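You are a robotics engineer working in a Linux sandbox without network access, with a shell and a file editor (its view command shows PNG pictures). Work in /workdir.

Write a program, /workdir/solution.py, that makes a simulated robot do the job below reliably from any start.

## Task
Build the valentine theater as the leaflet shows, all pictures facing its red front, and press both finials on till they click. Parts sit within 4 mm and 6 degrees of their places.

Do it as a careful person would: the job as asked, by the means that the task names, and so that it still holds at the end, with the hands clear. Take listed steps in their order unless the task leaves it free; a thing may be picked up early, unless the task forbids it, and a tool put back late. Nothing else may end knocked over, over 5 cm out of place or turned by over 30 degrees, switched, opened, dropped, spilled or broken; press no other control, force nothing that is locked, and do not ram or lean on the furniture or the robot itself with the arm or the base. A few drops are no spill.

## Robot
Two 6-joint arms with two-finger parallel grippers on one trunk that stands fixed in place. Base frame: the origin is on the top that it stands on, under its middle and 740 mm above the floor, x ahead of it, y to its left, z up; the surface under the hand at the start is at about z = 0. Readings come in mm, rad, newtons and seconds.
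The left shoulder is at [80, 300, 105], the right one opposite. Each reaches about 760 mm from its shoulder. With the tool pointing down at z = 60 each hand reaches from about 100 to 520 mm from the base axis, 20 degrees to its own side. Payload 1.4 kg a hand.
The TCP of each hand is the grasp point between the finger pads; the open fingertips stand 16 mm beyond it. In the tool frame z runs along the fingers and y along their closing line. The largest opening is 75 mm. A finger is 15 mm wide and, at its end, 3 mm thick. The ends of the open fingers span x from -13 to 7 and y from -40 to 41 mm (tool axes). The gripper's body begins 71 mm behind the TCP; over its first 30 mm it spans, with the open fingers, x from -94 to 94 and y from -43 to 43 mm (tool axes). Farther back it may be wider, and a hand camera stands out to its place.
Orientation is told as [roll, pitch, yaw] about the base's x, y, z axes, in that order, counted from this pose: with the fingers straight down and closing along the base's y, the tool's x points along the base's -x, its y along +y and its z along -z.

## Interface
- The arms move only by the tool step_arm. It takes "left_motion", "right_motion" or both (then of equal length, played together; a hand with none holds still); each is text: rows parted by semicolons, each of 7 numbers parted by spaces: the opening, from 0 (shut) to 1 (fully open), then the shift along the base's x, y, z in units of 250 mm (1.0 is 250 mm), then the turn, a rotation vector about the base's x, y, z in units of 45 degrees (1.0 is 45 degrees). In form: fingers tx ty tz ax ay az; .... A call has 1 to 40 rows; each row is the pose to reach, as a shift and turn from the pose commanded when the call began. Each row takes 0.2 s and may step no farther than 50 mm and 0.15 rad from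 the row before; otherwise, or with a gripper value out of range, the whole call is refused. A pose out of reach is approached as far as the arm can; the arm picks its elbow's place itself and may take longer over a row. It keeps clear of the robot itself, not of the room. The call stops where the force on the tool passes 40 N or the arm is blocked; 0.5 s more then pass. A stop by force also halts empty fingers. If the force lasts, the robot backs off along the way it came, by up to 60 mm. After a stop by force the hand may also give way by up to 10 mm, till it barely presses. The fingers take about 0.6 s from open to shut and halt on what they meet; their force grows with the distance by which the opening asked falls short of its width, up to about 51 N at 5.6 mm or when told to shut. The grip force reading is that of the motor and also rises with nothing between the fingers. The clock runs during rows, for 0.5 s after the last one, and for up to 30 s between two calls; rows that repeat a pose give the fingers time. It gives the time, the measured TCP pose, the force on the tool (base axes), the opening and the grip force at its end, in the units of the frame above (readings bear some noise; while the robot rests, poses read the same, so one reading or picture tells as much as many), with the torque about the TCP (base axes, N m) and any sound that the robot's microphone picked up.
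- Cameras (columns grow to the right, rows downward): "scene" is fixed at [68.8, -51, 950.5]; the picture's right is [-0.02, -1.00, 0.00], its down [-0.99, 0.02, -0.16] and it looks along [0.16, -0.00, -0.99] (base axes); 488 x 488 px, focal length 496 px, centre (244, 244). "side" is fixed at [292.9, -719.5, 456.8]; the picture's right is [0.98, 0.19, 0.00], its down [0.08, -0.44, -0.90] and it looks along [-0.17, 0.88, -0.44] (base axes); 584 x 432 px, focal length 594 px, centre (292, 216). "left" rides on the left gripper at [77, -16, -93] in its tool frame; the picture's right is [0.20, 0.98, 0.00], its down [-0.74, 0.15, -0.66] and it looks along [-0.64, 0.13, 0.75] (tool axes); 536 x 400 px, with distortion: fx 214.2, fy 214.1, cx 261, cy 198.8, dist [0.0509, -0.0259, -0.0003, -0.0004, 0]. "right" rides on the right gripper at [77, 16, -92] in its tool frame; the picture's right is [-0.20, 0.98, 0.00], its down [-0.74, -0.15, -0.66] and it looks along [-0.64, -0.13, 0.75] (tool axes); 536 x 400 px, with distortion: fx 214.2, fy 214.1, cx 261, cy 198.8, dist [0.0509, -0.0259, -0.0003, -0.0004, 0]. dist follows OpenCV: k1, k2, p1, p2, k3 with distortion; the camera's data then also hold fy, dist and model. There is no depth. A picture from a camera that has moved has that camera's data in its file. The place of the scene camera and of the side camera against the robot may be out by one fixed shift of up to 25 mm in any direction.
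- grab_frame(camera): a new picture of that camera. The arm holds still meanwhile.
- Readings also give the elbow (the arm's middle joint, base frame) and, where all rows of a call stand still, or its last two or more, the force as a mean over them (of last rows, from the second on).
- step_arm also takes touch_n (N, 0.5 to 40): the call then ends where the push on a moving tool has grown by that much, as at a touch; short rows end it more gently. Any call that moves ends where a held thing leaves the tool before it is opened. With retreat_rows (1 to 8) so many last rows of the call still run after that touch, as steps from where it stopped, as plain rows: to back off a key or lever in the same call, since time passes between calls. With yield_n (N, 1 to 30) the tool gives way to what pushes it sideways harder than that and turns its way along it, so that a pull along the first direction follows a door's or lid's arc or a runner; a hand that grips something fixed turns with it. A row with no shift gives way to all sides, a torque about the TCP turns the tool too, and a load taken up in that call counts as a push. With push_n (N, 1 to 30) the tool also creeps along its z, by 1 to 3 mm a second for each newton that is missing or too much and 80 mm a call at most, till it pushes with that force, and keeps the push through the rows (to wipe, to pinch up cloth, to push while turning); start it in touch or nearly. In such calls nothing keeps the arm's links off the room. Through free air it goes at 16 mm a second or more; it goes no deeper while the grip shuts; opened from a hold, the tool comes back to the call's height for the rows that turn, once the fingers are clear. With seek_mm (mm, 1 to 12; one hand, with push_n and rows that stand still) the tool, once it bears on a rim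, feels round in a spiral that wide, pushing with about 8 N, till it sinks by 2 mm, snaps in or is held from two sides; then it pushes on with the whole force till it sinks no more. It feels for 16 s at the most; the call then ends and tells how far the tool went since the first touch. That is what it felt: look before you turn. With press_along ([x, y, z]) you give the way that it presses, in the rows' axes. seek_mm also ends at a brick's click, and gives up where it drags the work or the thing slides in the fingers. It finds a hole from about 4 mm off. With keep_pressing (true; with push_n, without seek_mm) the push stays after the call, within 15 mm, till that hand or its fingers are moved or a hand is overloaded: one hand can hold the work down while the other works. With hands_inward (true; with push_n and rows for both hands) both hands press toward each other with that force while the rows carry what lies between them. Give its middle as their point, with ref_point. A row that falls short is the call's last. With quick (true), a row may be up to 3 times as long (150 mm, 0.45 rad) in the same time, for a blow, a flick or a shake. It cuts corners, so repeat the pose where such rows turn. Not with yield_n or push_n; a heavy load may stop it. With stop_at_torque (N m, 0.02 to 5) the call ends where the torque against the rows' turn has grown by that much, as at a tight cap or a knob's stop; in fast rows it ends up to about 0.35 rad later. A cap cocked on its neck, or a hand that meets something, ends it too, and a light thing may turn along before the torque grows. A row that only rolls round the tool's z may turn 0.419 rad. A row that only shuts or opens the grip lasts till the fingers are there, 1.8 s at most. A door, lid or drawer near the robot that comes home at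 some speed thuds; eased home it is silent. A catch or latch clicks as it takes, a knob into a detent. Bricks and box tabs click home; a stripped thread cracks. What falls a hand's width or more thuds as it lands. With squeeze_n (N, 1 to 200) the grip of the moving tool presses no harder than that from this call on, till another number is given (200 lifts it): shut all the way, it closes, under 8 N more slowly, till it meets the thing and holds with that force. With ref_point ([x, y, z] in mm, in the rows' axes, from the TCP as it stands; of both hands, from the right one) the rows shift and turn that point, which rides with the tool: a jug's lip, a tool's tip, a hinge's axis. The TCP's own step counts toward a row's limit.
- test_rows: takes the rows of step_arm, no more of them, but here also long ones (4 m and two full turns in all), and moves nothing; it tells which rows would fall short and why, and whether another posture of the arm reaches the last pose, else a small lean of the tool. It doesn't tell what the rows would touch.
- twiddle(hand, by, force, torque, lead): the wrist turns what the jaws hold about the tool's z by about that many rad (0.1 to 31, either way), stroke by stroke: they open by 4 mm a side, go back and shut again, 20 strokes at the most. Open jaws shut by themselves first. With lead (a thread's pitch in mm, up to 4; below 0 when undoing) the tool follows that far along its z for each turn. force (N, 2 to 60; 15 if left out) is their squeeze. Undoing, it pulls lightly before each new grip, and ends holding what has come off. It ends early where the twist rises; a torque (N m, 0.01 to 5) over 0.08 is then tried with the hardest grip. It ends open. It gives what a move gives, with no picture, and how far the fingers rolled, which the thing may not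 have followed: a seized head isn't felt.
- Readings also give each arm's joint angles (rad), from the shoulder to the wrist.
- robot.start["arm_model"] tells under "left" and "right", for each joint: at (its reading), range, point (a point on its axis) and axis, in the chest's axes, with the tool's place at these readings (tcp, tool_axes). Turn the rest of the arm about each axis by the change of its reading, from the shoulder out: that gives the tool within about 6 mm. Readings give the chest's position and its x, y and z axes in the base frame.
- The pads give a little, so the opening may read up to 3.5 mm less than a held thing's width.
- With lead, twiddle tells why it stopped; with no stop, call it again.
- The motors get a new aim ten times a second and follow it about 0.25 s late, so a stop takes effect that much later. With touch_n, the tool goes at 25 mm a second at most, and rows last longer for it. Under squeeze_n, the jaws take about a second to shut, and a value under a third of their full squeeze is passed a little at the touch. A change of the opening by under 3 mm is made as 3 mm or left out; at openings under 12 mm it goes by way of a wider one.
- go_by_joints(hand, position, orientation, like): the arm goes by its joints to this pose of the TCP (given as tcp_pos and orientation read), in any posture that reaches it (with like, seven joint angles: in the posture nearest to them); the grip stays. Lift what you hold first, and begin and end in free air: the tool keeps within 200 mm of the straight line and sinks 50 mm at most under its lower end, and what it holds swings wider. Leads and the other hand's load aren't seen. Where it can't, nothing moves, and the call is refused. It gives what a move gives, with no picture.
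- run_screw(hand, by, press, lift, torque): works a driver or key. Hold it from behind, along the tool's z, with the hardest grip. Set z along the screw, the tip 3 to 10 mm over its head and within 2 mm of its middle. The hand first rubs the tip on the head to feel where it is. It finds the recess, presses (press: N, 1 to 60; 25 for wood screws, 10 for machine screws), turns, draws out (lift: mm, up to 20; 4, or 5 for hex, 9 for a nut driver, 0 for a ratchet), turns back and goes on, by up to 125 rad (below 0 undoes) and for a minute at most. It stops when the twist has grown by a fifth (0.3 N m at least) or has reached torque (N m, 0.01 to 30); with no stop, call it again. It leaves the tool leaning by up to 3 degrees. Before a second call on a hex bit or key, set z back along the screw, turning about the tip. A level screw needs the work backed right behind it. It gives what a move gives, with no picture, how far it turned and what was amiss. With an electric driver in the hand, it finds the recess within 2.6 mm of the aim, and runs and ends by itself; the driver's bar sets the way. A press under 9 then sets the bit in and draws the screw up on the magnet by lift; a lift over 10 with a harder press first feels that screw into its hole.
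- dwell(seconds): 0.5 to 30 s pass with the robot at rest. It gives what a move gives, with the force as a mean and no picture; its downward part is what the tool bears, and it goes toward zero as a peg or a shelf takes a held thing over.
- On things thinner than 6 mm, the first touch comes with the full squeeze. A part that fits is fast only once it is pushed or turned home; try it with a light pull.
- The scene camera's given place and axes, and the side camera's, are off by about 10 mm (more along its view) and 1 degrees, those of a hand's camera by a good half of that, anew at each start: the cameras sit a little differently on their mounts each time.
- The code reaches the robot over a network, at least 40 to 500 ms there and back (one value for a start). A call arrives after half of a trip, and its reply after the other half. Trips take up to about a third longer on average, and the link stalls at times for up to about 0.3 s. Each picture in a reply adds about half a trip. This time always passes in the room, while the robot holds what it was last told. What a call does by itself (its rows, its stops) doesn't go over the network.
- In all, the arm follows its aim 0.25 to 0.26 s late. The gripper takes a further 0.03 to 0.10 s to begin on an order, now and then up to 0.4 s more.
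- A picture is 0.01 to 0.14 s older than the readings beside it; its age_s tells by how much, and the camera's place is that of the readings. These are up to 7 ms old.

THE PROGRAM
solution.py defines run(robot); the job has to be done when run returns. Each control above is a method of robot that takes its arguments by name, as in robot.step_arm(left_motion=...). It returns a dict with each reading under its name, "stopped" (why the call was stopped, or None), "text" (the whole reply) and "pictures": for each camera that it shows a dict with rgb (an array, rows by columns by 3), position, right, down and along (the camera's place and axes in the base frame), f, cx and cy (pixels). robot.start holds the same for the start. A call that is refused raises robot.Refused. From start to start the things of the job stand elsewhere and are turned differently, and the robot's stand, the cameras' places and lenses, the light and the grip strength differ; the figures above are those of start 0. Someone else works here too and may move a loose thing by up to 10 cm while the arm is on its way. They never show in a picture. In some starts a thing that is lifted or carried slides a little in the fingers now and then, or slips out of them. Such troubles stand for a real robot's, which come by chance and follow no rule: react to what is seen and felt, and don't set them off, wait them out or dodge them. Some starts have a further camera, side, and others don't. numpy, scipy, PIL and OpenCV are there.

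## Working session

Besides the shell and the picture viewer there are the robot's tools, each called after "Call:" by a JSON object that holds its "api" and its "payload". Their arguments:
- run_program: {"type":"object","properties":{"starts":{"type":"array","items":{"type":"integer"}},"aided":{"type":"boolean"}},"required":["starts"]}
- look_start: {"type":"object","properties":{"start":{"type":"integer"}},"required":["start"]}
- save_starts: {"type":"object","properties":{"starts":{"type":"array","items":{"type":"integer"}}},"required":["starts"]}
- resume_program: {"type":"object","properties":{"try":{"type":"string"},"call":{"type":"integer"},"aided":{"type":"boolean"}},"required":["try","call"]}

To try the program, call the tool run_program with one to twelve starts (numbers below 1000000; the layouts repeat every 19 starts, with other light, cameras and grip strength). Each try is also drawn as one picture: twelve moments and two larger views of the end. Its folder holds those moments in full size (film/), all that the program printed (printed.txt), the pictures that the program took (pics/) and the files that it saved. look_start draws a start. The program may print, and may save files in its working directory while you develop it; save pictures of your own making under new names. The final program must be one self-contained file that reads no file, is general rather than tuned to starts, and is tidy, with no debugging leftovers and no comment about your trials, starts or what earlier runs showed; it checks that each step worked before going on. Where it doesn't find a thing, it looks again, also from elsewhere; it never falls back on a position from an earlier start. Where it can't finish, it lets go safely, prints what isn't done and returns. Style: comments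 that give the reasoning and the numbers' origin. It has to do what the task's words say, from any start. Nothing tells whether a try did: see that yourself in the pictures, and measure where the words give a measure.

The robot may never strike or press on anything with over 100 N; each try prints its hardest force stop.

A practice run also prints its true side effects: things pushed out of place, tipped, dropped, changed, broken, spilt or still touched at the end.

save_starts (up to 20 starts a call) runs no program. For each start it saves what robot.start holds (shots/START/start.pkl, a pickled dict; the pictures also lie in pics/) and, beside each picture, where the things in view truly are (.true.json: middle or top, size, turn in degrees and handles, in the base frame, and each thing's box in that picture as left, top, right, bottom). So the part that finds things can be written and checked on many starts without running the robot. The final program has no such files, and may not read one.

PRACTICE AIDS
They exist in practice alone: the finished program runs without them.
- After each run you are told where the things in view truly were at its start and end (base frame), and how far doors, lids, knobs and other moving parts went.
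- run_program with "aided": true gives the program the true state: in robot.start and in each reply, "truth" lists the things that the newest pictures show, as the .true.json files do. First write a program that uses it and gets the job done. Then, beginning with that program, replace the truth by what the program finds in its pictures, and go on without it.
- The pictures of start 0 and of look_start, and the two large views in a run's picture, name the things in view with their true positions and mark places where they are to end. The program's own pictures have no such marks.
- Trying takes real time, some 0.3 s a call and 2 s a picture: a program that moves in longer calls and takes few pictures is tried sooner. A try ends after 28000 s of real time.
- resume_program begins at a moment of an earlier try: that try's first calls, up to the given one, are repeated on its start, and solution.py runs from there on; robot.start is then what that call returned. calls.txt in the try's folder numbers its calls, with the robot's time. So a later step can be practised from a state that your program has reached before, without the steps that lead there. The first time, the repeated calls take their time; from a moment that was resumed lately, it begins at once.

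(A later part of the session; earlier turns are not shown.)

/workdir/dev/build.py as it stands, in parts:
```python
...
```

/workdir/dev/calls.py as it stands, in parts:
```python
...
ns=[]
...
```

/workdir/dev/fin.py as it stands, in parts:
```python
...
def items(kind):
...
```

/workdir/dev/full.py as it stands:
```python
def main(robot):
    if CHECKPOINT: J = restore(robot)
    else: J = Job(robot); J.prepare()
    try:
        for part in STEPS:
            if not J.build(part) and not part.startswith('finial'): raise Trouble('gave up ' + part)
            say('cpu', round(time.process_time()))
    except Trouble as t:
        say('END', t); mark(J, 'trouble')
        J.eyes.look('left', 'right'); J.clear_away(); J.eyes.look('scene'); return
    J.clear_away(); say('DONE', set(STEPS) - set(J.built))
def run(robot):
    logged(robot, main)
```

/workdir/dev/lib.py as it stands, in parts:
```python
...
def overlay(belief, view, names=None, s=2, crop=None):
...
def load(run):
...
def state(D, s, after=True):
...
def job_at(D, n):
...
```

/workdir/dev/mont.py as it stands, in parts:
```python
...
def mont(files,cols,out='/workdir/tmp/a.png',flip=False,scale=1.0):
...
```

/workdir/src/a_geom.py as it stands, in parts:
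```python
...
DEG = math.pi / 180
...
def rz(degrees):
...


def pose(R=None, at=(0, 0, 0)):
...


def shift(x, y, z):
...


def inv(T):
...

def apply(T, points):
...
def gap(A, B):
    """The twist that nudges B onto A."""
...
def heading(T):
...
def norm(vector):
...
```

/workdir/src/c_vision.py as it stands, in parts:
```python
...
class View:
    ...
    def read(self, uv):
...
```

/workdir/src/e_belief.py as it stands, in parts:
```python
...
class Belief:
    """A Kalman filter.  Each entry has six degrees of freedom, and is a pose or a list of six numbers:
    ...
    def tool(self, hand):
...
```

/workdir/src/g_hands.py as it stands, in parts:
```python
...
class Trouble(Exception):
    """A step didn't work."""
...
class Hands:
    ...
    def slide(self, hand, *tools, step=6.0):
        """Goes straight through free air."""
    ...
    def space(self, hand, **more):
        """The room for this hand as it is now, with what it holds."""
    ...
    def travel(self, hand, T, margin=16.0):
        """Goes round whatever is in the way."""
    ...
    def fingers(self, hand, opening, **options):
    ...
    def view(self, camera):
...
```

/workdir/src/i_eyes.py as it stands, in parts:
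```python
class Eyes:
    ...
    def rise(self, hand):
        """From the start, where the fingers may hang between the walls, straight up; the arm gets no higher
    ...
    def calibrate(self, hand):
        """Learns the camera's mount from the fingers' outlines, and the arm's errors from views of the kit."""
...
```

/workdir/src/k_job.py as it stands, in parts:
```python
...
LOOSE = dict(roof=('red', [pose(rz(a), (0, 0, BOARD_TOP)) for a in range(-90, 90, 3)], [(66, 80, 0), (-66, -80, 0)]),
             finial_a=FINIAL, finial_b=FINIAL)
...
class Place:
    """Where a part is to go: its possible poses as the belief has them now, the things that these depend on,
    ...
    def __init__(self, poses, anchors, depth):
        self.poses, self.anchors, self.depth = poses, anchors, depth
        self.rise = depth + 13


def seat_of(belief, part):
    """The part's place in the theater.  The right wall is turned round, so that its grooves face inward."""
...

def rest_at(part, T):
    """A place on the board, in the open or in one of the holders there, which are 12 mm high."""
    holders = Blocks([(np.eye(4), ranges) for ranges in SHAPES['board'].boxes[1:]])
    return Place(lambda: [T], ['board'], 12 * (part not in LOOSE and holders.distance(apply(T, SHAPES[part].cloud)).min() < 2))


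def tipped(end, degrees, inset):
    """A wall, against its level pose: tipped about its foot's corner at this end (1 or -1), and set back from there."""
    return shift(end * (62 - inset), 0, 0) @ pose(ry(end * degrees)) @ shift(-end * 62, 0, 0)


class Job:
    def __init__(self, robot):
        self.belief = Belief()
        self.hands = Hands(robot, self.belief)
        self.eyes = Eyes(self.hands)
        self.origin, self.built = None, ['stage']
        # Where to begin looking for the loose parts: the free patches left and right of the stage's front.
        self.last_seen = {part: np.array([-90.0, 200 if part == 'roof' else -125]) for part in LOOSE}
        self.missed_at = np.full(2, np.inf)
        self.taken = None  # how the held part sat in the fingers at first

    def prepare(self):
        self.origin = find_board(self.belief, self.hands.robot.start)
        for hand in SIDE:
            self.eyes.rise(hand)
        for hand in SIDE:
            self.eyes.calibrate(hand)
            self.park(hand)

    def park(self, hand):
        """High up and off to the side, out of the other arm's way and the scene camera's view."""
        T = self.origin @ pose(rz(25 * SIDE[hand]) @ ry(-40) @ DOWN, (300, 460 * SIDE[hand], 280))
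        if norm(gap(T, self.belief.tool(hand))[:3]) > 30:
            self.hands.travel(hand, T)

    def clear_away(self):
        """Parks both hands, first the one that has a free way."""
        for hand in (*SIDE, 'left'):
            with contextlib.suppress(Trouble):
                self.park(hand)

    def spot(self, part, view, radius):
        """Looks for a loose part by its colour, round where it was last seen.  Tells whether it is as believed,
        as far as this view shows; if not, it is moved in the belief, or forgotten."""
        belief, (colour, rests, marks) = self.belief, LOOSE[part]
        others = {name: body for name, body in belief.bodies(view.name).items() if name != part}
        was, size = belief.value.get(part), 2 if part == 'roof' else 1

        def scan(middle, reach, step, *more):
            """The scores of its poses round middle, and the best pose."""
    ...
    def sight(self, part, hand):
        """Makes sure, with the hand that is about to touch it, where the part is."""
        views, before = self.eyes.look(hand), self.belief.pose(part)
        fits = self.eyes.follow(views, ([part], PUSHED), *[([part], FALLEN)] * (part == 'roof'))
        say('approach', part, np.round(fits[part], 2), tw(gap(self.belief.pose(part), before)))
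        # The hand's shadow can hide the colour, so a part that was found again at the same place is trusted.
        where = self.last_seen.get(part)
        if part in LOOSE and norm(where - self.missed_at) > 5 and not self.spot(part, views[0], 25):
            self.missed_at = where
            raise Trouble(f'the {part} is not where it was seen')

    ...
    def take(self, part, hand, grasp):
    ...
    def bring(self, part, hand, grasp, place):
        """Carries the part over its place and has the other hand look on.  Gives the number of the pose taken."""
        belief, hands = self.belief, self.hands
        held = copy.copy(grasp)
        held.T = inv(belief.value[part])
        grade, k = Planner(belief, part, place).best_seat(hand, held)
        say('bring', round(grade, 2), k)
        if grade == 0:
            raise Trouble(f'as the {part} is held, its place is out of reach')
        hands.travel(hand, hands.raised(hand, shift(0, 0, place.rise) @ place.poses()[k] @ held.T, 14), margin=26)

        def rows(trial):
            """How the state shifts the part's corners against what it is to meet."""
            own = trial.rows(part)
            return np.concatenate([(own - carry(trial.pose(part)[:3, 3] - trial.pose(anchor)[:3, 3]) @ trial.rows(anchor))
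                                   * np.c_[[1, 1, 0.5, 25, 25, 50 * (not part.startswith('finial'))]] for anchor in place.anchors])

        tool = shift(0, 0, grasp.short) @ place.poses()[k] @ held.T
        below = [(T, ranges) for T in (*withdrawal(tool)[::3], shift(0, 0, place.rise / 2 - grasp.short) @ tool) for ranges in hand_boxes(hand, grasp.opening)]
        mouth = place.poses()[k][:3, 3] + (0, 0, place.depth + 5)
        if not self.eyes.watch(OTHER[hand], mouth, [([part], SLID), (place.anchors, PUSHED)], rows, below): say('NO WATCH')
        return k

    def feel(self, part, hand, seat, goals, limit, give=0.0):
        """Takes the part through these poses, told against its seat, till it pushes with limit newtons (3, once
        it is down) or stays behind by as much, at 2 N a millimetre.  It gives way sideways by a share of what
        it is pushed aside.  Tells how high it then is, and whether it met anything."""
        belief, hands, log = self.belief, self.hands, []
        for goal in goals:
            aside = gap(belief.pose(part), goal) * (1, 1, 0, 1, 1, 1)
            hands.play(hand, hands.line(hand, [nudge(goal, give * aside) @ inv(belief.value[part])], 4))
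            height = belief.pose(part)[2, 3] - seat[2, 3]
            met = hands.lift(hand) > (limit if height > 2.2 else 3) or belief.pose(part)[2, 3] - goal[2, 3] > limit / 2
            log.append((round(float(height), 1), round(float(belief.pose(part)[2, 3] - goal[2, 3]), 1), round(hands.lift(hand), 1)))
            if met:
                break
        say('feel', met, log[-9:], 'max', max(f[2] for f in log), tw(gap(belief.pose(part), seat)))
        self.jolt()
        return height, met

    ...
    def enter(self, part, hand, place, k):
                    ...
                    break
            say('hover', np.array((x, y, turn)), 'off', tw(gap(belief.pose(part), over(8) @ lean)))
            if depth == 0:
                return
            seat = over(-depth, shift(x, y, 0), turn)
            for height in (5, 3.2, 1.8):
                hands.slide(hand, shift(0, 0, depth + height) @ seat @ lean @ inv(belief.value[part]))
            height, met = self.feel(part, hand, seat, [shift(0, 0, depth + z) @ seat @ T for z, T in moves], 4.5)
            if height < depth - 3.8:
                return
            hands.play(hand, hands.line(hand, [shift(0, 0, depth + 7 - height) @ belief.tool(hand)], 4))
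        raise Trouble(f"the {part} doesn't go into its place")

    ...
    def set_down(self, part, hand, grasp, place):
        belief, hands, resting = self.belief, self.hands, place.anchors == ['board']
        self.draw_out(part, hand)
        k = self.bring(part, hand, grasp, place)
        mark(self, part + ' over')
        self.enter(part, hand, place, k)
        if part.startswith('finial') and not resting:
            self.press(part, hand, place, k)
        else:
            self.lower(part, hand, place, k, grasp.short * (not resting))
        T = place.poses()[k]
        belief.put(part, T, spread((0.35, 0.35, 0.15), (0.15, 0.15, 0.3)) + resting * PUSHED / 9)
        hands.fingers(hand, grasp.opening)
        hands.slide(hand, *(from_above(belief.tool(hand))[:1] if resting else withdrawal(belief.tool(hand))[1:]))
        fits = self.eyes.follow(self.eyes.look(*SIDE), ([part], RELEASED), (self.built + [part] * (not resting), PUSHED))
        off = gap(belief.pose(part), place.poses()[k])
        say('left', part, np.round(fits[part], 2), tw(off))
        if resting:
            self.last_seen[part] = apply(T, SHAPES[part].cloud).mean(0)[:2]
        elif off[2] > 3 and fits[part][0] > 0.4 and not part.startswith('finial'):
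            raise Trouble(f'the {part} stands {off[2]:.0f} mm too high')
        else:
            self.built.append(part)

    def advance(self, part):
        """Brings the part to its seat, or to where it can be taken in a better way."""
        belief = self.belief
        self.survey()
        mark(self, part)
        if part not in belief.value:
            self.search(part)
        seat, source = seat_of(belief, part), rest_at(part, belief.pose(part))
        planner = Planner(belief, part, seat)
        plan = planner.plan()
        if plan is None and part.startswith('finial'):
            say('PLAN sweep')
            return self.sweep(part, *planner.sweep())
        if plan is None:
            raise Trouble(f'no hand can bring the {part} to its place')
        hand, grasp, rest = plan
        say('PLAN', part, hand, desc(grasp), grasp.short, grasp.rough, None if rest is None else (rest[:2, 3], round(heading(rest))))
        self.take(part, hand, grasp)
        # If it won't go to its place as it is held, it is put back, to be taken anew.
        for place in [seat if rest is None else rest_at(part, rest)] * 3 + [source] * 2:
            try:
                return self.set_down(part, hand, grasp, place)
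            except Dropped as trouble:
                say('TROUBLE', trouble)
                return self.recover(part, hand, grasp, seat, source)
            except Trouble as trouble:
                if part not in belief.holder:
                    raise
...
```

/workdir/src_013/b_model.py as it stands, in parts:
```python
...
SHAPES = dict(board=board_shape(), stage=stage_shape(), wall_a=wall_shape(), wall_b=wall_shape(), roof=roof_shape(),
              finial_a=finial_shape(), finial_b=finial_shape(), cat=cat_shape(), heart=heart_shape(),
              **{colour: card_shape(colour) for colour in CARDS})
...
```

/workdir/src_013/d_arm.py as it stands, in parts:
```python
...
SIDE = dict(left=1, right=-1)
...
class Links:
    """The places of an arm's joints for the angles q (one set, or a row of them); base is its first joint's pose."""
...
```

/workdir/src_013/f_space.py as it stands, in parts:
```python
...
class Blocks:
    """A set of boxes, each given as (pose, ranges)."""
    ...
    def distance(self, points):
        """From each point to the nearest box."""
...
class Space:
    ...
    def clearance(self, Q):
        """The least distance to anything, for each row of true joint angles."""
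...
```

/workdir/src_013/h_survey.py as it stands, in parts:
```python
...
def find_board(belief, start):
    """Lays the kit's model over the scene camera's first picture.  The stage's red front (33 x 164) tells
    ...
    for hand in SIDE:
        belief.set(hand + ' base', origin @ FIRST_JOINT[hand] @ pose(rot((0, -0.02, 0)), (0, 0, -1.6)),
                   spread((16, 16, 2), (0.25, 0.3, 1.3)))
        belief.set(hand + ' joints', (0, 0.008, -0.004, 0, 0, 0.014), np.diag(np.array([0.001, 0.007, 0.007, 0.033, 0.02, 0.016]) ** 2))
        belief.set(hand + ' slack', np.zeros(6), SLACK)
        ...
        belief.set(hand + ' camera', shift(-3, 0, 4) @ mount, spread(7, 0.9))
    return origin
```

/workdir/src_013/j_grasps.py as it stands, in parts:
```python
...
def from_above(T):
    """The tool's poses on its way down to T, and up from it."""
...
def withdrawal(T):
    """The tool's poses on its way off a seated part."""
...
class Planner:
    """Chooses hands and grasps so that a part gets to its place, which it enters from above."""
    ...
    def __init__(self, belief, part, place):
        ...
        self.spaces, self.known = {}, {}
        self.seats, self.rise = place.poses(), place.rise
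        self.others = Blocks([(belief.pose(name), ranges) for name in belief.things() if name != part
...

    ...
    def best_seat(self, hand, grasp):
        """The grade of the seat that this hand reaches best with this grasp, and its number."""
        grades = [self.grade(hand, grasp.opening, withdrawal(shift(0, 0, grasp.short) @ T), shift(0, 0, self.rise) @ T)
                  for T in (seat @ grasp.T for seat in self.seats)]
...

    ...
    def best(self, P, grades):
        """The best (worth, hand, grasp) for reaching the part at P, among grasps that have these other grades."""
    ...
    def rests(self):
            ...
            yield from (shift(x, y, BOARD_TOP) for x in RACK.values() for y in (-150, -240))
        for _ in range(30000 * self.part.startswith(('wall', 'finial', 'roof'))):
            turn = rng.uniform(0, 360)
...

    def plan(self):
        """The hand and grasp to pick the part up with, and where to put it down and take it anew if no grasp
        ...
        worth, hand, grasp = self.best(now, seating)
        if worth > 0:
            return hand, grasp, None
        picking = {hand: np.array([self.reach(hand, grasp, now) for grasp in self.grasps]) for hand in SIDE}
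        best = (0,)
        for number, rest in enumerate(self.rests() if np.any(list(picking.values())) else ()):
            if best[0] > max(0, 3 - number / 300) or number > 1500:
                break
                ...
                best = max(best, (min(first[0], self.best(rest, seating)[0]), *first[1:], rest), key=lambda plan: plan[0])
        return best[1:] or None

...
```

```bash
cd /workdir && for r in 14 33 37 23; do echo == $r; grep -B7 -A6 "not where" runs/015_start$r/said.txt | cut -c1-160; done; echo; grep -c EARLY runs/015_*/said.txt; grep -h "EARLY\|WIDE" runs/015_start{14,17,18,33,36,37}/said.txt | cut -c1-150
```

```text
== 14
[509] left roof [  0.69 285.  ] [-0.15  0.39  0.69 -0.02 -0.02 -0.36]
[509] cpu 133
[512] mark finial_a
[512] PLAN finial_a right hd120 t45 at(0, 0, 24.4) 0 False None
[514] approach finial_a [ 0.01 36.  ] [-0.   -0.   -0.    0.   -0.    0.04]
[514] spot? finial_a right camera stays -0.81 shown 0.86 best 0.00 False
[514] spot finial_a right camera 0.0 [-66.58 -80.5   13.94] -15 lying
[514] TROUBLE the finial_a is not where it was seen
[516] spot finial_a scene camera 1.17 [ -22.38 -213.19   13.94] 120 lying
[516] mark finial_a
[516] PLAN finial_a right hd0 t85 at(0, 0, 24.4) 0 False None
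[518] approach finial_a [ 0.46 38.  ] [0.53 0.48 0.01 0.   0.   1.55]
[521] approach finial_a [ 0.42 39.  ] [ 0.06 -0.03 -0.02 -0.   -0.    0.02]
[523] width 19.0 53.7 [0.4, -0.7, -0.2] [ 0.45 -0.39 -0.25  0.06 -0.13 -0.13]
== 33
[554] mark finial_a
[554] PLAN finial_a right hd-15 t55 at(0, 0, 24.4) 0 False None
[556] approach finial_a [ 0.62 29.  ] [ 0.   -0.19  0.01 -0.   -0.01 -0.43]
[556] spot? finial_a right camera stays 0.88 shown 0.94 best 0.87 False
[559] approach finial_a [ 0.61 30.  ] [ 0.08 -0.06  0.01 -0.   -0.   -0.19]
[559] spot? finial_a right camera stays 0.87 shown 0.69 best 0.93 False
[559] spot finial_a right camera 0.93 [ -62.46 -131.49    6.  ] 0 
[559] TROUBLE the finial_a is not where it was seen
[562] mark finial_a
[562] PLAN finial_a right hd120 t45 at(0, 0, 24.4) 0 False None
[564] approach finial_a [ 0.64 35.  ] [ -5.97   2.52   0.12   0.    -0.   -10.04]
[567] approach finial_a [ 0.57 32.  ] [-0.12  0.11 -0.    0.    0.01  1.89]
[570] width 19.7 54.6 [0.7, -0.4, 2.6] [ 0.09 -0.13  0.57 -0.09 -0.18  0.17]
[572] lifted 14 [ 0.58 25.  ] [-0.35 -0.3  -0.06  0.35 -0.07 -0.11] 19.7
== 37
[499] left roof [  0.68 295.  ] [-0.22  0.24  0.63 -0.03 -0.01 -0.13]
[499] cpu 130
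[502] mark finial_a
[502] PLAN finial_a right hd-15 t55 at(0, 0, 24.4) 0 False None
[504] approach finial_a [ 0.67 30.  ] [-0.02 -0.12 -0.01 -0.   -0.   -1.04]
[504] spot? finial_a right camera stays 0.88 shown 0.74 best 0.94 False
[504] spot finial_a right camera 0.94 [ -36.22 -143.56    6.  ] 0 
[504] TROUBLE the finial_a is not where it was seen
[506] spot? finial_a scene camera stays -0.98 shown 1.00 best 0.75 False
[506] spot finial_a scene camera 0.75 [ -74.95 -125.17    6.  ] 0 
[506] mark finial_a
[506] PLAN finial_a right hd120 t45 at(0, 0, 24.4) 0 False None
[508] approach finial_a [ 0.65 37.  ] [ 0.6  -0.   -0.01 -0.01  0.01  0.84]
[513] approach finial_a [ 0.68 32.  ] [-0.   -0.03 -0.01 -0.    0.01 -0.5 ]
== 23
[551] left curtain [ 0.5 67. ] [-0.04  0.15 -0.03 -0.03  0.    0.02]
[551] cpu 117
[554] mark roof
[554] PLAN roof right hd90 t46 at(0, -18, 20) 0 False None
[557] approach roof [  0.57 134.  ] [ 0.03 -0.01 -0.02  0.01  0.02  0.03]
[557] spot? roof right camera stays -0.66 shown 0.99 best -0.48 False
[557] spot roof right camera -0.48 [-94.49 194.66   6.  ] 24 
[557] TROUBLE the roof is not where it was seen
[560] spot roof scene camera 0.96 [-136.09  236.26    6.  ] 9 
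[560] mark roof
[560] PLAN roof right hd90 t46 at(0, -18, 20) 0 False None
[563] approach roof [  0.43 160.  ] [-0.12 -0.02  0.05  0.01  0.83  0.5 ]
[569] approach roof [  0.44 190.  ] [-0.12  0.03  0.    0.05 -0.03 -0.01]
[573] width 17.2 51.2 [-0.2, -2.4, -0.4] [-0.92  0.09 -0.51 -0.1  -0.14  0.04]

runs/015_start14/said.txt:0
runs/015_start17/said.txt:0
runs/015_start18/said.txt:0
runs/015_start21/said.txt:0
runs/015_start23/said.txt:0
runs/015_start27/said.txt:0
runs/015_start33/said.txt:1
runs/015_start34/said.txt:0
runs/015_start36/said.txt:0
runs/015_start37/said.txt:0
[271] WIDE green 9 [ 0.2 73. ] [ 0.37 73.  ] [ 0.16 -1.55 -0.01  0.01 -0.05  0.94]
[290] WIDE green 25 [  0.15 228.  ] [  0.31 216.  ] [-0.69  1.26 -5.   -0.38  0.75  0.23]
[290] WIDE green 30 [  0.15 228.  ] [  0.32 226.  ] [ 0.31 -1.1   0.34  0.28 -0.56  0.16]
[406] WIDE curtain 27 [ 0.1 84. ] [ 0.47 82.  ] [-1.32 -0.32  0.   -0.   -0.02 -0.1 ]
[241] WIDE blue 13 [ 0.19 83.  ] [ 0.38 82.  ] [ 0.78 -1.79  0.02  0.01  0.02  0.47]
[372] WIDE green 14 [ 0.15 67.  ] [ 0.39 71.  ] [-1.31 -1.14  0.01 -0.01 -0.05 -0.37]
[153] WIDE blue 8 [ 0.24 87.  ] [ 0.37 87.  ] [ 0.35 -0.31  0.04 -0.04  0.    0.2 ]
[274] WIDE green 15 [ 0.17 73.  ] [ 0.41 73.  ] [ 0.14 -1.08 -0.   -0.01 -0.04  1.01]
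[337] WIDE pink 9 [ 0.07 60.  ] [ 0.27 58.  ] [ 1.37  4.51  0.   -0.    0.   -0.79]
[404] WIDE curtain 25 [ 0.08 85.  ] [ 0.41 81.  ] [-1.54 -0.36 -0.   -0.   -0.03  0.01]
[30] WIDE wall_a 15 [  0.37 263.  ] [  0.5 214. ] [-5.16 -2.7  -0.08 -0.38  2.79  1.43]
[34] EARLY 27.4 [0.9, 3.3, 7.2]
[314] WIDE green 12 [ 0.16 73.  ] [ 0.36 74.  ] [ 0.07 -3.66  0.   -0.01 -0.04  0.86]
[393] WIDE pink 24 [  0.37 176.  ] [  0.59 150.  ] [-0.36  3.28 -2.    2.9   0.21 -0.27]
[445] WIDE curtain 24 [ 0.1 80. ] [ 0.45 77.  ] [-1.29  0.01  0.   -0.   -0.02 -0.03]
[152] WIDE blue 14 [ 0.19 84.  ] [ 0.39 83.  ] [ 0.45 -0.88  0.01 -0.01  0.    0.39]
[208] WIDE yellow 7 [ 0.14 84.  ] [ 0.25 80.  ] [-1.43 -0.89  0.01 -0.01  0.    0.44]
[268] WIDE green 10 [ 0.14 74.  ] [ 0.32 77.  ] [ 0.69  4.81  0.   -0.   -0.    1.26]
[276] WIDE green 6 [ 0.27 99.  ] [  0.37 102.  ] [-0.67 -4.73 -0.96 -1.15  0.61 -0.66]
[326] WIDE pink 10 [ 0.08 57.  ] [ 0.29 57.  ] [-0.69 -0.14 -0.    0.   -0.   -0.58]
[385] WIDE curtain 26 [ 0.05 86.  ] [ 0.39 82.  ] [-1.71 -0.25  0.   -0.   -0.01 -0.  ]
[626] WIDE cat 20 [  0.42 190.  ] [  0.57 191.  ] [-4.29 -0.39  0.22 -0.55  4.72  0.01]
[171] WIDE blue 9 [ 0.22 85.  ] [ 0.36 85.  ] [ 0.57 -1.4  -0.    0.01  0.    0.35]
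[283] WIDE green 14 [ 0.15 78.  ] [ 0.37 78.  ] [ 0.3  -0.82 -0.01 -0.01 -0.03  1.15]
[400] WIDE curtain 7 [ 0.32 87.  ] [ 0.44 84.  ] [-0.91 -0.56 -0.   -0.   -0.01  0.13]
[650] WIDE cat 16 [  0.46 186.  ] [  0.58 192.  ] [-3.74 -0.14  0.13 -0.22  4.11 -0.08]
[650] WIDE cat 16 [  0.46 186.  ] [  0.58 192.  ] [ 0.03  0.06 -0.    0.1  -0.04  0.01]
```

```bash
cd /workdir && cat > dev/t38.py <<'E'
exec(open('/workdir/dev/lib.py').read())
ims=[]
for run,n in (('015_start33',556),('015_start33',559),('015_start37',504),('015_start27',495)):
    D=load(run); s=[s for s in D['states'] if s['n']==n][0]; b,vs=state(D,s); v=vs[0]
    im=overlay(b,v,s=3,crop=(apply(b.pose('finial_a'),(0,0,17)),70)); ims.append(im)
mont(ims,4)
E
python3 dev/t38.py
```

```text
(no output)
```

View /workdir/tmp/a.png

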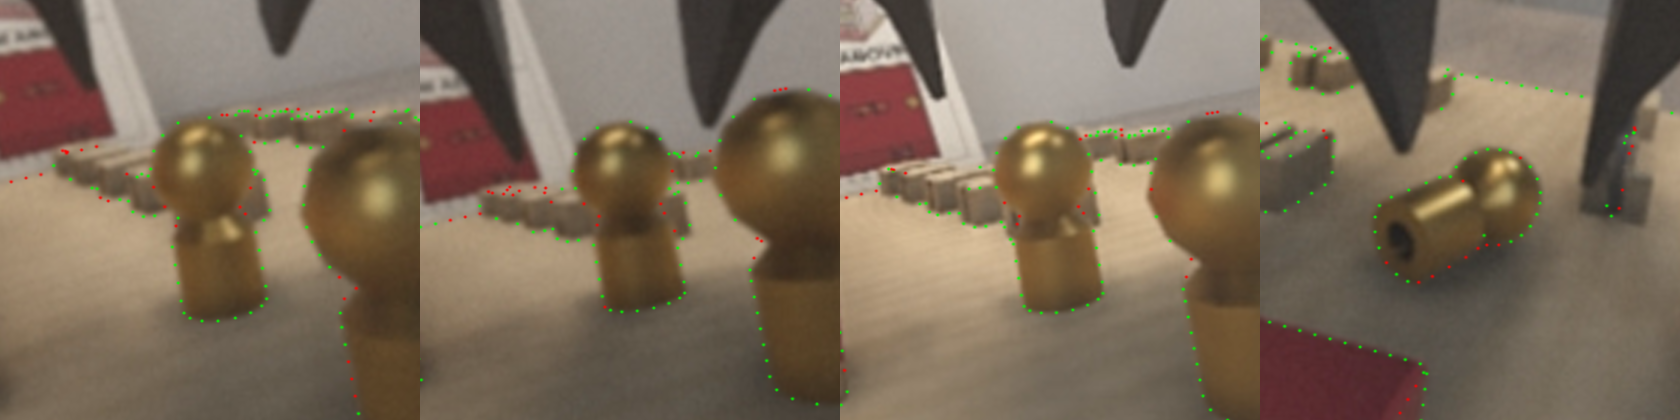

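```bash
cd /workdir && cat > dev/slides.py <<'E'
exec(open('/workdir/dev/lib.py').read())
KEY=dict(wall='wall',roof='roof',cat='cat',heart='heart',finial='finial',blue='blue',yellow='yellow',green='green',pink='pink',curtain='red scen')
MID=dict(wall=70,roof=10.3,cat=37.3,heart=29.2,finial=17.2)
for run in sys.argv[1:]:
    D=load(run); print('==',run)
    t={x['name']:x for x in D['start']['truth']['things']} if isinstance(D['start']['truth'],dict) else {x['name']:x for x in D['start']['truth']}
    B=inv(pose(rz(t['theater board']['yaw']+90),t['theater board']['centre'][:2]+[0]))
    last={}
    for i,s in enumerate(D['states']):
        nxt=D['states'][i+1] if i+1<len(D['states']) else None
        if not s['before']['holder'] or (nxt and nxt['n']==s['n']): continue
        b=Belief(); b.__dict__.update(copy.deepcopy(nxt['before'] if 0 else s['before']))
        first=[x for x in D['states'] if x['n']==s['n']][0]; b.value=dict(first['after'])
        if nxt and nxt['before']['holder']==s['before']['holder']: 
            for p in b.holder: b.value[p]=nxt['before']['value'][p]
        part=list(b.holder)[0]; k=part.split('_')[0]
        tr=D['log'][s['n']-1][2].get('truth') or []
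        tr=tr['things'] if isinstance(tr,dict) else tr
        c=apply(b.pose(part),(0,0,MID.get(k,54)))
        cand=[apply(B,x['centre']) for x in tr if KEY[k] in x['name']]
        if not cand: continue
        p=min(cand,key=lambda p:norm(p-c)); rel=p[2]-b.tool(b.holder[part])[2,3]
        key=(part,); 
        if last.get('part')!=part or s['n']-last['n']>60: last=dict(part=part,rel=rel,n=s['n'])
        if norm(p-c)>2.2 or abs(rel-last['rel'])>2: print(s['n'],part,'err',c-p,'slid since last %.1f'%(rel-last['rel']))
        last.update(rel=rel,n=s['n'])
E
python3 dev/slides.py 015_start{14,17,18,33,36,37} 2>&1 | tail -60; awk '/^\[(2[0-9]|3[0-9]|4[0-9]|5[0-9]|6[0-9])\]/' runs/015_start33/said.txt | cut -c1-200
```

```text
== 015_start14
69 wall_a err [-0.27  0.37  1.02] slid since last -3.1
290 green err [ 0.76 -1.03  0.25] slid since last -5.5
325 green err [-0.5   0.2   2.93] slid since last -3.1
== 015_start17
86 wall_a err [-0.31  0.22  0.49] slid since last -2.1
127 wall_a err [0.97 1.04 0.68] slid since last -3.2
252 blue err [-0.04 -2.75 -0.55] slid since last 0.0
383 green err [ 0.61 -2.34 -0.48] slid since last 0.0
393 green err [ 0.56 -2.17  0.75] slid since last -0.8
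== 015_start18
67 wall_a err [ 0.99 -0.57  0.26] slid since last -2.1
284 green err [-0.07 -2.31  0.64] slid since last 0.0
343 pink err [ 1.03  4.14 -1.64] slid since last 0.0
354 pink err [ 0.04  2.47 -0.72] slid since last -0.9
365 pink err [ 0.18  1.32 -1.92] slid since last 1.2
== 015_start33
30 wall_a err [-1.02 -0.58  4.47] slid since last 0.0
70 wall_a err [ 0.76 -0.45  0.81] slid since last 25.1
323 green err [ 0.2  -3.57  0.24] slid since last 0.0
393 pink err [-0.08  0.42  0.33] slid since last -3.2
== 015_start36
64 wall_a err [ 1.38 -0.33  0.86] slid since last -2.9
276 green err [ 0.57  2.95 -1.84] slid since last 0.0
286 green err [ 0.47 -0.22  0.96] slid since last -2.0
== 015_start37
69 wall_a err [-0.35 -0.98  0.92] slid since last -2.5
293 green err [ 0.55 -2.79  0.14] slid since last 0.0
[21] spot roof scene camera 0.95 [-88.4 200.    6. ] 0 
[21] spot finial_a scene camera 0.81 [ -75. -125.    6.] 0 
[21] spot finial_b scene camera 0.77 [-127.23 -125.      6.  ] 0 
[21] mark wall_a
[21] PLAN wall_a left hd0 t60 at(0, 0, 106) 0 False (array([118.89, -43.99]), -99)
[23] approach wall_a [  0.64 170.  ] [-0.04 -0.01  0.04  0.01  0.01  0.  ]
[26] approach wall_a [  0.72 203.  ] [-0.03  0.01  0.01  0.    0.02  0.11]
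[28] width 12.5 54.2 [-0.7, -0.3, -0.1] [-0.89  0.23  0.26 -0.12 -0.1  -0.05]
[30] WIDE wall_a 15 [  0.37 263.  ] [  0.5 214. ] [-5.16 -2.7  -0.08 -0.38  2.79  1.43]
[30] lifted 22 [  0.5 214. ] [ 3.09 -1.86 -5.15 -0.14  3.11 -0.06] 5.7
[30] bring 1.96 0
[32] mark wall_a over
[34] EARLY 27.4 [0.9, 3.3, 7.2]
[37] check [  0.49 311.  ] moved [ 6.78 -0.52 -6.26  0.1   3.29 -0.48] since taken [32.45 -2.56 -0.7 ]
[40] check [  0.56 324.  ] moved [ 0.41  0.06  0.12 -0.13  0.03 -0.09] since taken [32.86 -2.5  -0.57]
[44] check [  0.56 318.  ] moved [-0.1   0.14  0.07 -0.11 -0.07 -0.  ] since taken [32.77 -2.36 -0.5 ]
[44] hover [ 0. -0. -0.] off [-0.15 -0.73  0.78 -0.23  0.01  0.12]
[51] feel True [(7.8, 1.0, -1.2), (4.6, 0.6, 1.0), (2.8, 0.3, -0.4), (1.7, 0.7, 0.1), (0.1, 0.6, 0.7), (-0.1, 1.9, 1.8), (-0.4, 3.1, 1.2)] max 1.8 [ 0.09 -1.5  -0.36 -0.61  0.06  0.12]
[56] left wall_a [  0.68 254.  ] [0.58 0.94 0.09 0.04 0.08 2.18]
[59] mark wall_a
[59] PLAN wall_a right hd180 t40 at(20, 0, 106) 0 False None
[61] approach wall_a [  0.19 104.  ] [-0.13  0.05  0.11  0.   -0.04  0.05]
[65] approach wall_a [  0.21 125.  ] [ 0.06  0.06  0.06  0.01 -0.02 -0.04]
[68] width 12.5 54.1 [-0.6, 0.2, -0.3] [-0.54 -0.92 -0.    0.21 -0.07  0.03]
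```

```bash
cd /workdir && python3 dev/slides.py 015_start{23,27,34} 2>&1 | tail -30; python3 dev/calls.py 015_start33 27-34 | cut -c1-200; grep -h "width\|lifted" runs/013_start33/said.txt | head -12 | cut -c1-120; for r in runs/015_*; do echo $r $(grep -c "hover" $r/said.txt) $(grep "mark .* over\|hover" $r/said.txt | awk '{if($2=="mark"){printf " %s:",$3}else{printf "."}}'); done
```

```text
== 015_start23
81 wall_a err [ 0.01 -0.12  2.41] slid since last -2.3
196 blue err [-0.19  1.45  0.25] slid since last -2.3
371 green err [ 0.37 -0.18  0.78] slid since last -7.3
503 curtain err [ 1.15 -0.36 -2.27] slid since last 0.0
513 curtain err [-0.98  0.34  0.76] slid since last -5.9
575 roof err [-1.55  0.38  1.92] slid since last 0.0
== 015_start27
65 wall_a err [ 1.17  0.94 11.02] slid since last -12.6
126 wall_b err [-0.58  0.01  3.49] slid since last -3.0
461 roof err [ 0.31  1.53 -0.19] slid since last -8.8
571 finial_a err [ 0.78 -0.35  0.38] slid since last 2.2
700 cat err [-0.74  1.67  1.3 ] slid since last -3.6
== 015_start34
75 wall_a err [ 1.01 -0.06  0.89] slid since last -4.4
288 green err [-0.23 -3.41 -1.13] slid since last 0.0
625 cat err [-2.5   0.23  0.37] slid since last 0.0
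27 left 3 t 82.3 [412.8 240.6 115.1] [ -1. -60.   1.] w 34.4 0.0 F [-0.1, -0.2, -0.6] [0.02, 0.04, -0.02] [] 
28 left 3 t 83.8 [412.7 240.5 115. ] [ -1. -60.   1.] w 12.5 54.2 F [-0.7, -0.3, -0.1] [-0.02, -0.03, -0.02] [] 
29 left 6 t 85.7 [411.  240.2 146. ] [ -1. -59.   1.] w 5.7 53.9 F [0.9, -0.5, 0.1] [-0.03, -0.03, -0.04] [] 
30 look left
31 left 32 t 96.1 [467.4  51.8 145. ] [ -1. -64. -98.] w 5.7 54.1 F [-2.6, 0.5, -1.0] [0.01, -0.02, 0.01] [] 
32 right 26 t 103.4 [309.8  43.1 127.3] [ 10. -24.  47.] w 75.0 0.0 F [0.0, -0.6, 0.7] [0.0, 0.04, -0.02] [] 
33 left 1 t 104.2 [467.   51.3 144.7] [ -0. -64. -98.] w 5.7 54.0 F [1.3, 2.1, 3.5] [0.12, -0.03, 0.02] [] 
34 left 1 t 105.1 [466.3  47.8 145.2] [   1.  -65. -100.] w 5.7 53.9 F [0.9, 3.3, 7.2] [0.15, 0.06, 0.01] [] 
[30] width 12.5 54.0 [-0.3, 0.3, -0.8] [ 0.18 -0.31 -0.74 -0.26 -0.07 -0.13]
[32] lifted 22 [  0.67 208.  ] [ 0.23  0.02 -0.95  0.31  0.33  0.03] 12.3
[133] lifted 2 [  0.63 257.  ] [ 0.06  0.36 -0.14 -0.05  0.1   0.18] 12.2
[236] lifted 2 [  0.66 259.  ] [-0.06 -0.14  0.12  0.03 -0.05 -0.05] 12.2
[338] lifted 2 [  0.67 264.  ] [ 0.03  0.24 -0.04 -0.03  0.05  0.12] 12.2
[391] width 12.5 53.5 [-0.4, -1.2, -0.6] [ 0.88 -0.4  -0.07  0.26  0.15 -0.03]
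[393] lifted 26 [  0.61 251.  ] [-0.21 -0.6  -0.73  0.36  0.19 -0.22] 12.5
[433] width 12.5 54.2 [0.5, 0.5, -0.1] [ 0.42 -0.59 -0.28  0.14  0.2   0.03]
[435] lifted 10 [  0.43 120.  ] [-0.98 -0.48  0.73  0.33 -0.57  0.17] 12.5
[497] width 12.5 54.0 [0.4, -0.8, -0.2] [-0.67  0.05  0.1   0.07 -0.19 -0.09]
[499] lifted 22 [  0.65 203.  ] [-0.15 -0.43 -0.03  0.32 -0.13 -0.1 ] 12.5
[535] width 2.1 53.6 [-0.7, 0.0, 1.5] [-0.07 -0.69 -0.18  0.08  0.1  -0.04]
runs/015_start14 16 wall_a:. wall_a:.. wall_b:. blue:. yellow:. green:. pink:.. curtain:. roof:. finial_a:. finial_b:. cat:. heart:..
runs/015_start17 21 wall_a:. wall_a:. wall_a:... wall_b:. blue:. yellow:. green:. pink:.. curtain:. roof:. finial_a:. finial_b:. cat:..... heart:.
runs/015_start18 15 wall_a:. wall_a:. wall_b:. blue:. yellow:. green:. pink:.. curtain:. roof:. finial_a:. finial_b:. cat:.. heart:.
runs/015_start21 0
runs/015_start23 23 wall_a:. wall_a:. wall_b:.. blue:.... yellow:... green:... pink:. curtain:. roof:. finial_a:.. finial_b:. cat:. heart:..
runs/015_start27 15 wall_a:. wall_a:. wall_b:. blue:. yellow:. green:. pink:. curtain:. roof:. finial_a:. finial_a:. finial_b:. cat:. cat:. heart:.
runs/015_start33 18 wall_a:. wall_a:..... wall_b:. blue:. yellow:. green:. pink:.. curtain:. roof:. finial_a:. finial_b:. cat:. heart:.
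runs/015_start34 14 wall_a:. wall_a:. wall_b:. blue:. yellow:. green:. pink:. curtain:.. roof:. finial_a:. finial_b:. cat:. heart:.
runs/015_start36 15 wall_a:. wall_a:. wall_b:. blue:. yellow:. green:. pink:. curtain:. roof:. finial_a:. finial_b:. cat:... heart:.
runs/015_start37 16 wall_a:. wall_a:.. wall_b:. blue:. yellow:. green:. pink:. curtain:. roof:. finial_a:. finial_b:. cat:... heart:.
```

```bash
cd /workdir && awk '/^\[(7[0-9]|8[0-9]|9[0-9]|1[0-6][0-9])\]/' runs/015_start33/said.txt | grep -v approach | cut -c1-230 | head -24; echo; grep -A9 "mark wall_a over" runs/015_start17/said.txt | tail -10 | cut -c1-230; echo; grep -A3 "mark pink over" runs/015_start{14,17,18,33}/said.txt | cut -c1-230
```

```text
[70] lifted 10 [  0.3 106. ] [ 0.31  0.14  0.71  0.19 -0.2   0.59] 12.5
[70] bring 2 0
[72] mark wall_a over
[78] check [  0.53 394.  ] moved [ 1.82  1.11 -1.11 -0.39  0.6   0.28] since taken [ 2.13  1.25 -0.4 ]
[78] hover [-0. -0. -0.] off [-2.96  2.   -0.56  0.34  0.8   0.19]
[84] feel True [(18.7, 0.4, -1.2), (18.7, 1.6, 2.9), (18.4, 2.5, 4.3)] max 4.3 [ 2.6  -0.29 18.38  0.08 -4.03  0.02]
[89] check [  0.54 391.  ] moved [ 0.14  0.02  0.08 -0.03  0.06 -0.01] since taken [ 2.27  1.27 -0.33]
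[89] hover [-0. -0. -0.] off [ 0.71  0.76  0.37  0.22 -0.05  0.02]
[95] feel True [(18.8, 0.5, 1.3), (18.6, 1.5, 2.0), (18.4, 2.5, 5.9)] max 5.9 [ 2.94  0.51 18.44 -0.   -4.02  0.25]
[101] check [  0.54 386.  ] moved [-0.06 -0.03  0.04 -0.02  0.01 -0.07] since taken [ 2.21  1.24 -0.29]
[101] hover [-0.8 -0.6 -0. ] off [ 0.44  1.16 -0.75 -0.09 -0.    0.27]
[107] feel True [(18.8, 0.5, 0.7), (18.6, 1.5, 0.4), (18.5, 2.6, 4.4)] max 4.4 [ 3.31  0.14 18.48  0.14 -4.13 -0.04]
[112] check [  0.55 384.  ] moved [ 0.25 -0.1  -0.19 -0.01  0.14 -0.09] since taken [ 2.46  1.14 -0.48]
[112] hover [ 0.8  0.6 -0. ] off [ 0.83 -0.06  1.56 -0.01 -0.23 -0.02]
[126] feel True [(15.9, 0.0, 0.0), (14.6, -0.1, 0.0), (14.1, 0.6, 1.4), (14.0, 0.5, -1.1), (12.7, 0.9, 0.1), (11.4, 0.5, -1.2), (10.7, 0.6, -0.8), (11.2, 2.0, -0.5), (10.9, 2.9, 3.4)] max 3.4 [-0.68  0.37 10.88  0.28 -0.16 -0.5 ]
[131] check [  0.55 384.  ] moved [-0.07 -0.06  0.07  0.   -0.01 -0.05] since taken [ 2.39  1.08 -0.42]
[131] hover [-0.8  0.6 -0.5] off [ 0.36 -1.3  -1.45 -0.08  0.55 -0.27]
[145] feel False [(17.4, 1.4, 0.5), (16.4, 1.7, -0.1), (15.2, 1.7, -0.1), (14.6, 1.1, -1.2), (14.0, 2.2, -1.2), (12.8, 1.9, -1.8), (11.9, 1.8, -1.4), (11.1, 1.9, -0.1), (9.4, 1.4, -0.5)] max 0.5 [ 0.41  0.24  9.37 -0.03 -0.63 -0.4
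[151] feel True [(8.0, 0.6, 0.7), (5.6, 1.6, -1.0), (3.9, 1.4, -1.2), (2.0, 1.0, 0.2), (1.3, 1.8, -0.9), (0.8, 2.8, 4.1)] max 4.1 [-0.36  0.9   0.79  0.21 -0.4  -0.58]
[156] left wall_a [  0.58 361.  ] [ 0.04  0.01  0.49 -0.04  0.11  0.15]
[156] cpu 72
[159] mark wall_b
[159] PLAN wall_b left hd0 t40 at(0, 0, 106) 0 False None
[165] width 12.5 53.9 [0.7, 0.5, 0.7] [-0.28  0.19  0.69  0.01 -0.13 -0.  ]

[129] mark wall_a over
[136] check [  0.63 505.  ] moved [ 1.24 -0.35 -0.99  0.21  0.4  -0.03] since taken [ 1.83  0.15 -0.13]
[136] hover [ 0.  0. -0.] off [-1.66 -1.29 -1.43 -0.23  0.26 -0.08]
[146] feel True [(19.8, 1.4, -1.4), (18.3, 1.2, -1.8), (18.1, 2.1, -0.7), (16.7, 2.0, -1.1), (15.6, 2.0, -0.8), (14.2, 0.7, -0.8), (14.2, 2.4, -1.2)] max -0.7 [-0.66  0.6  14.18 -0.21 -3.38 -0.02]
[151] check [  0.6 511. ] moved [ 0.04 -0.16 -0.03  0.01 -0.02 -0.1 ] since taken [ 1.87 -0.   -0.17]
[151] hover [ 0.  0. -0.] off [-1.38  1.57 -0.88 -0.13  0.03  0.29]
[158] feel True [(18.5, 0.1, -0.9), (17.7, 0.5, 0.4), (17.8, 1.9, -1.1), (17.7, 3.0, 0.7)] max 0.7 [ 3.11 -0.31 17.73  0.01 -4.01 -0.1 ]
[164] check [  0.62 536.  ] moved [ 0.13 -0.05 -0.07 -0.02  0.04 -0.06] since taken [ 2.01 -0.05 -0.24]
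[164] hover [ 0.8  0.6 -0. ] off [ 0.88  0.43  1.5   0.28 -0.12  0.02]
[178] feel False [(16.3, 0.4, -0.7), (14.3, -0.4, -0.7), (13.4, -0.2, -0.6), (11.7, -1.8, -0.3), (11.9, 0.1, -1.6), (10.5, -0.4, -1.5), (10.1, -0.0, -1.2), (9.1, -0.1, -1.8), (8.8, 0.8, -0.7)] max -0.3 [-0.83 -0.53  8.79 -0.11 -0.

runs/015_start14/said.txt:[349] mark pink over
runs/015_start14/said.txt-[357] check [  0.56 189.  ] moved [-0.07  0.08 -0.04  0.03 -0.19  0.19] since taken [ 0.66 -0.03 -0.02]
runs/015_start14/said.txt-[357] hover [-0. -0. -0.] off [-0.69  1.06  0.04  0.14  0.37 -0.15]
runs/015_start14/said.txt-[363] feel True [(108.9, 0.6, -1.9), (108.4, 1.3, 2.1), (108.2, 2.3, 1.4)] max 2.1 [  0.46   0.61 108.18   0.15  -0.35  -0.25]
--
runs/015_start17/said.txt:[445] mark pink over
runs/015_start17/said.txt-[453] check [  0.45 166.  ] moved [-0.78  0.16 -0.08  0.01 -0.4   0.32] since taken [ 0.02  0.05 -1.03]
runs/015_start17/said.txt-[453] hover [ 0. -0.  0.] off [ 0.49  0.49  2.14  0.28  0.12 -0.59]
runs/015_start17/said.txt-[462] feel True [(107.8, -0.5, 1.2), (106.1, -1.0, 0.0), (105.5, -0.4, 2.3), (105.1, 0.4, 2.3), (105.0, 1.5, 3.2), (104.6, 2.3, 1.8)] max 3.2 [  0.48   2.32 104.62   0.76  -0.18   0.35]
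--
runs/015_start18/said.txt:[346] mark pink over
runs/015_start18/said.txt-[354] check [  0.41 199.  ] moved [ 1.53  0.46 -1.53  0.12  0.21  0.23] since taken [ 2.16 -0.58 -0.17]
runs/015_start18/said.txt-[354] hover [ 0.  0. -0.] off [-0.28 -2.51  0.91 -0.03  0.22 -0.82]
runs/015_start18/said.txt-[361] feel True [(108.2, -0.1, 1.5), (108.2, 1.1, 0.1), (107.4, 1.5, 3.3), (107.2, 2.5, 3.6)] max 3.6 [ -0.16  -0.25 107.24   0.32  -0.25   0.21]
--
runs/015_start33/said.txt:[385] mark pink over
runs/015_start33/said.txt-[393] WIDE pink 24 [  0.37 176.  ] [  0.59 150.  ] [-0.36  3.28 -2.    2.9   0.21 -0.27]
runs/015_start33/said.txt-[393] check [  0.59 150.  ] moved [-1.8   0.63  5.46 -0.14 -3.09  0.64] since taken [-1.58  0.39  5.51]
runs/015_start33/said.txt-[393] hover [ 0.  0. -0.] off [-1.24  6.19 -2.04  3.13  0.77 -0.45]
```

```bash
cd /workdir && python3 - <<'E'
p='src/k_job.py'; s=open(p).read()
def rep(a,b,n=1):
    global s
    assert s.count(a)>=1,a
    s=s.replace(a,b,n)
def between(a,b,new):
    global s
    i=s.index(a); j=s.index(b,i); s=s[:i]+new+s[j:]
rep("""        self.rise = depth + 13
""","""        self.rise, self.resting = depth + 13, anchors == ['board']

    def way_out(self, T):
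        \"\"\"The tool's poses on its way off a part that it has put here.\"\"\"
        return from_above(T)[::-1] if self.resting else withdrawal(T)
""")
between("def rest_at(part, T):","def tipped",'''def rest_at(belief, part, T, grasp):
    """A place on the board, in the open or in one of the holders there, which are 12 mm high.  With a rough grasp
    it is the tool that goes as planned, however the part has turned in the fingers."""
    holders = Blocks([(np.eye(4), ranges) for ranges in SHAPES['board'].boxes[1:]])
    return Place(lambda: [T @ grasp.T @ belief.value[part] if grasp.rough and part in belief.holder else T], ['board'],
                 12 * (part not in LOOSE and holders.distance(apply(T, SHAPES[part].cloud)).min() < 2))


''')
rep("""        self.origin, self.built = None, ['stage']
""","""        self.built = ['stage']
""")
between("    def prepare(self):","    def spot(self",'''    def prepare(self):
        find_board(self.belief, self.hands.robot.start)
        for hand in SIDE:
            self.eyes.rise(hand)
        for hand in SIDE:
            self.eyes.calibrate(hand)
            self.clear_away(hand)

    def clear_away(self, *hands):
        """Parks these hands, or both: high up, and as far as there is room swung outward, off the other arm's way
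        and the scene camera's view.  A hand that has no free way is tried again after the other."""
        belief = self.belief
        for hand in hands or (*SIDE, 'left'):
            stands = np.array([(SIDE[hand] * swing, -0.25, 1.5, 1.17, 0, 0) for swing in (0.65, 0.9, 0.4, 0.1, -0.2)])
            T = Links(belief.value[hand + ' base'], stands[np.minimum(self.hands.space(hand).clearance(stands), 40).argmax()]).tool()
            if norm(gap(T, belief.tool(hand))[:3]) > 30:
                with contextlib.suppress(Trouble):
                    self.hands.travel(hand, T)

''')
rep("            self.park(hand)\n        raise Trouble(f'the {part} is nowhere","            self.clear_away(hand)\n        raise Trouble(f'the {part} is nowhere")
rep("""        if part in LOOSE and norm(where - self.missed_at) > 5 and not""","""        met = fits[part][0] > 0.5 and fits[part][1] > 20
        if part in LOOSE and not met and norm(where - self.missed_at) > 5 and not""")
rep("""        below = [(T, ranges) for T in (*withdrawal(tool)[::3], shift(0, 0, place.rise / 2 - grasp.short) @ tool)""",
    """        below = [(T, ranges) for T in (tool, place.way_out(tool)[-1], shift(0, 0, place.rise / 2 - grasp.short) @ tool)""")
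rep("goal[2, 3] > limit / 2\n","goal[2, 3] > 0.8 * limit\n")
rep("            if height < depth - 3.8:\n","            if not met or height < depth - 3.8:\n")
rep("""        belief, hands, resting = self.belief, self.hands, place.anchors == ['board']
""","""        belief, hands, resting = self.belief, self.hands, place.resting
""")
rep("hands.slide(hand, *(from_above(belief.tool(hand))[:1] if resting else withdrawal(belief.tool(hand))[1:]))","hands.slide(hand, *place.way_out(belief.tool(hand))[1:])")
rep("""        seat, source = seat_of(belief, part), rest_at(part, belief.pose(part))
        planner = Planner(belief, part, seat)
""","""        seat = seat_of(belief, part)
        planner = Planner(belief, part, seat)
""")
rep("""        self.take(part, hand, grasp)
""","""        self.take(part, hand, grasp)
        source = rest_at(belief, part, belief.pose(part), grasp)
""")
rep("rest_at(part, rest)] * 3","rest_at(belief, part, rest, grasp)] * 3")
rep("None if rest is None else (rest[:2, 3], round(heading(rest))))","None if rest is None else (rest[:2, 3], round(heading(rest))), planner.note)")
open(p,'w').write(s)

p='src/j_grasps.py'; s=open(p).read()
rep("self.seats, self.rise = place.poses(), place.rise","self.seats, self.place, self.note = place.poses(), place, ''")
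rep("withdrawal(shift(0, 0, grasp.short) @ T), shift(0, 0, self.rise) @ T)","self.place.way_out(shift(0, 0, grasp.short) @ T), shift(0, 0, self.place.rise) @ T)")
rep("""        if worth > 0:
""","""        if worth > 0:
            self.note = round(worth, 2)
""")
rep("""            if best[0] > max(0, 3 - number / 300) or number > 1500:""","""            if best[0] > max(0, 3.1 - number / 1000) or number > 3000:""")
rep("""        return best[1:] or None""","""        self.note = round(best[0], 2), number if len(best) > 1 else 0
        return best[1:] or None""")
rep("for _ in range(30000 * self","for _ in range(100000 * self")
open(p,'w').write(s)
p='src/h_survey.py'; s=open(p).read()
rep("    return origin\n","")
open(p,'w').write(s)
E
cat > dev/t39.py <<'E'
exec(open('/workdir/dev/lib.py').read())
def desc(g):
    z=g.T[:3,2]; return 'hd%d t%d at%s'%(round(math.atan2(-g.T[0,1],g.T[1,1])/DEG),round(math.acos(-z[2])/DEG),tuple(g.spot))
for run in sys.argv[1:]:
    D=load(run); n=min(k for k,v in D['marks'].items() if v[0]=='wall_a'); J=job_at(D,n); b=J.belief
    t=time.time(); P=Planner(b,'wall_a',seat_of(b,'wall_a')); h,g,r=P.plan()
    print(run,h,desc(g),None if r is None else (r[:2,3].round(),round(heading(r))),P.note,'%.1fs'%(time.time()-t),flush=True)
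E
python3 dev/t39.py 015_start{14,17,18,27} & python3 dev/t39.py 015_start{33,34,36} 013_start{24,25}; wait
```

```text
015_start33 left hd0 t60 at(0, 0, 106) (array([119., -44.]), -99) (3.3, 1) 0.1s
015_start14 left hd0 t50 at(0, 0, 106) (array([123., -56.]), -95) (3.16, 16) 0.4s
015_start34 right hd0 t70 at(0, 0, 106) (array([-142.,   12.]), 88) (3.25, 2) 0.2s
015_start17 right hd0 t70 at(0, 0, 106) (array([110.,  47.]), 102) (3.25, 1) 0.1s
015_start36 right hd0 t70 at(0, 0, 106) (array([128.,  54.]), 92) (3.24, 2) 0.1s
015_start18 right hd0 t60 at(0, 0, 106) (array([134., 138.]), 88) (3.3, 2) 0.1s
015_start27 left hd0 t60 at(0, 0, 106) (array([126.,  32.]), -102) (3.3, 1) 0.1s
013_start24 left hd0 t40 at(0, 0, 106) (array([-142.,   -7.]), -90) (3.4, 10) 0.3s
013_start25 left hd0 t40 at(0, 0, 106) (array([-121.,  -84.]), -104) (3.3, 1) 0.1s
```

```bash
cd /workdir && python3 dev/build.py dev/harness.py dev/full.py && python3 -c "
import ast;ast.parse(open('solution.py').read())" && grep -n "\.park\|origin" solution.py | head
```

```text
7:Lengths are in mm.  Places are told in the board's frame: the origin on the table under the board's middle,
8:x from the red front toward the leaflet, y to the left, z up.  A part's own frame has its origin in the middle
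67:    """T shifted, and turned about its own origin."""
418:    def moves(self, origin):
419:        """How far each point goes across its edge for a twist about origin."""
420:        return np.c_[self.pull, np.cross(self.points - origin, self.pull)]
646:        about the first one's origin."""
1107:    origin = pose(R, (*(T[:3, 3] - R @ told[:3, 3])[:2], 0))
1108:    foot, head = apply(origin, (-50, 0, 0)), T[:3, 3]
1113:        belief.set(hand + ' base', origin @ FIRST_JOINT[hand] @ pose(rot((0, -0.02, 0)), (0, 0, -1.6)),
```

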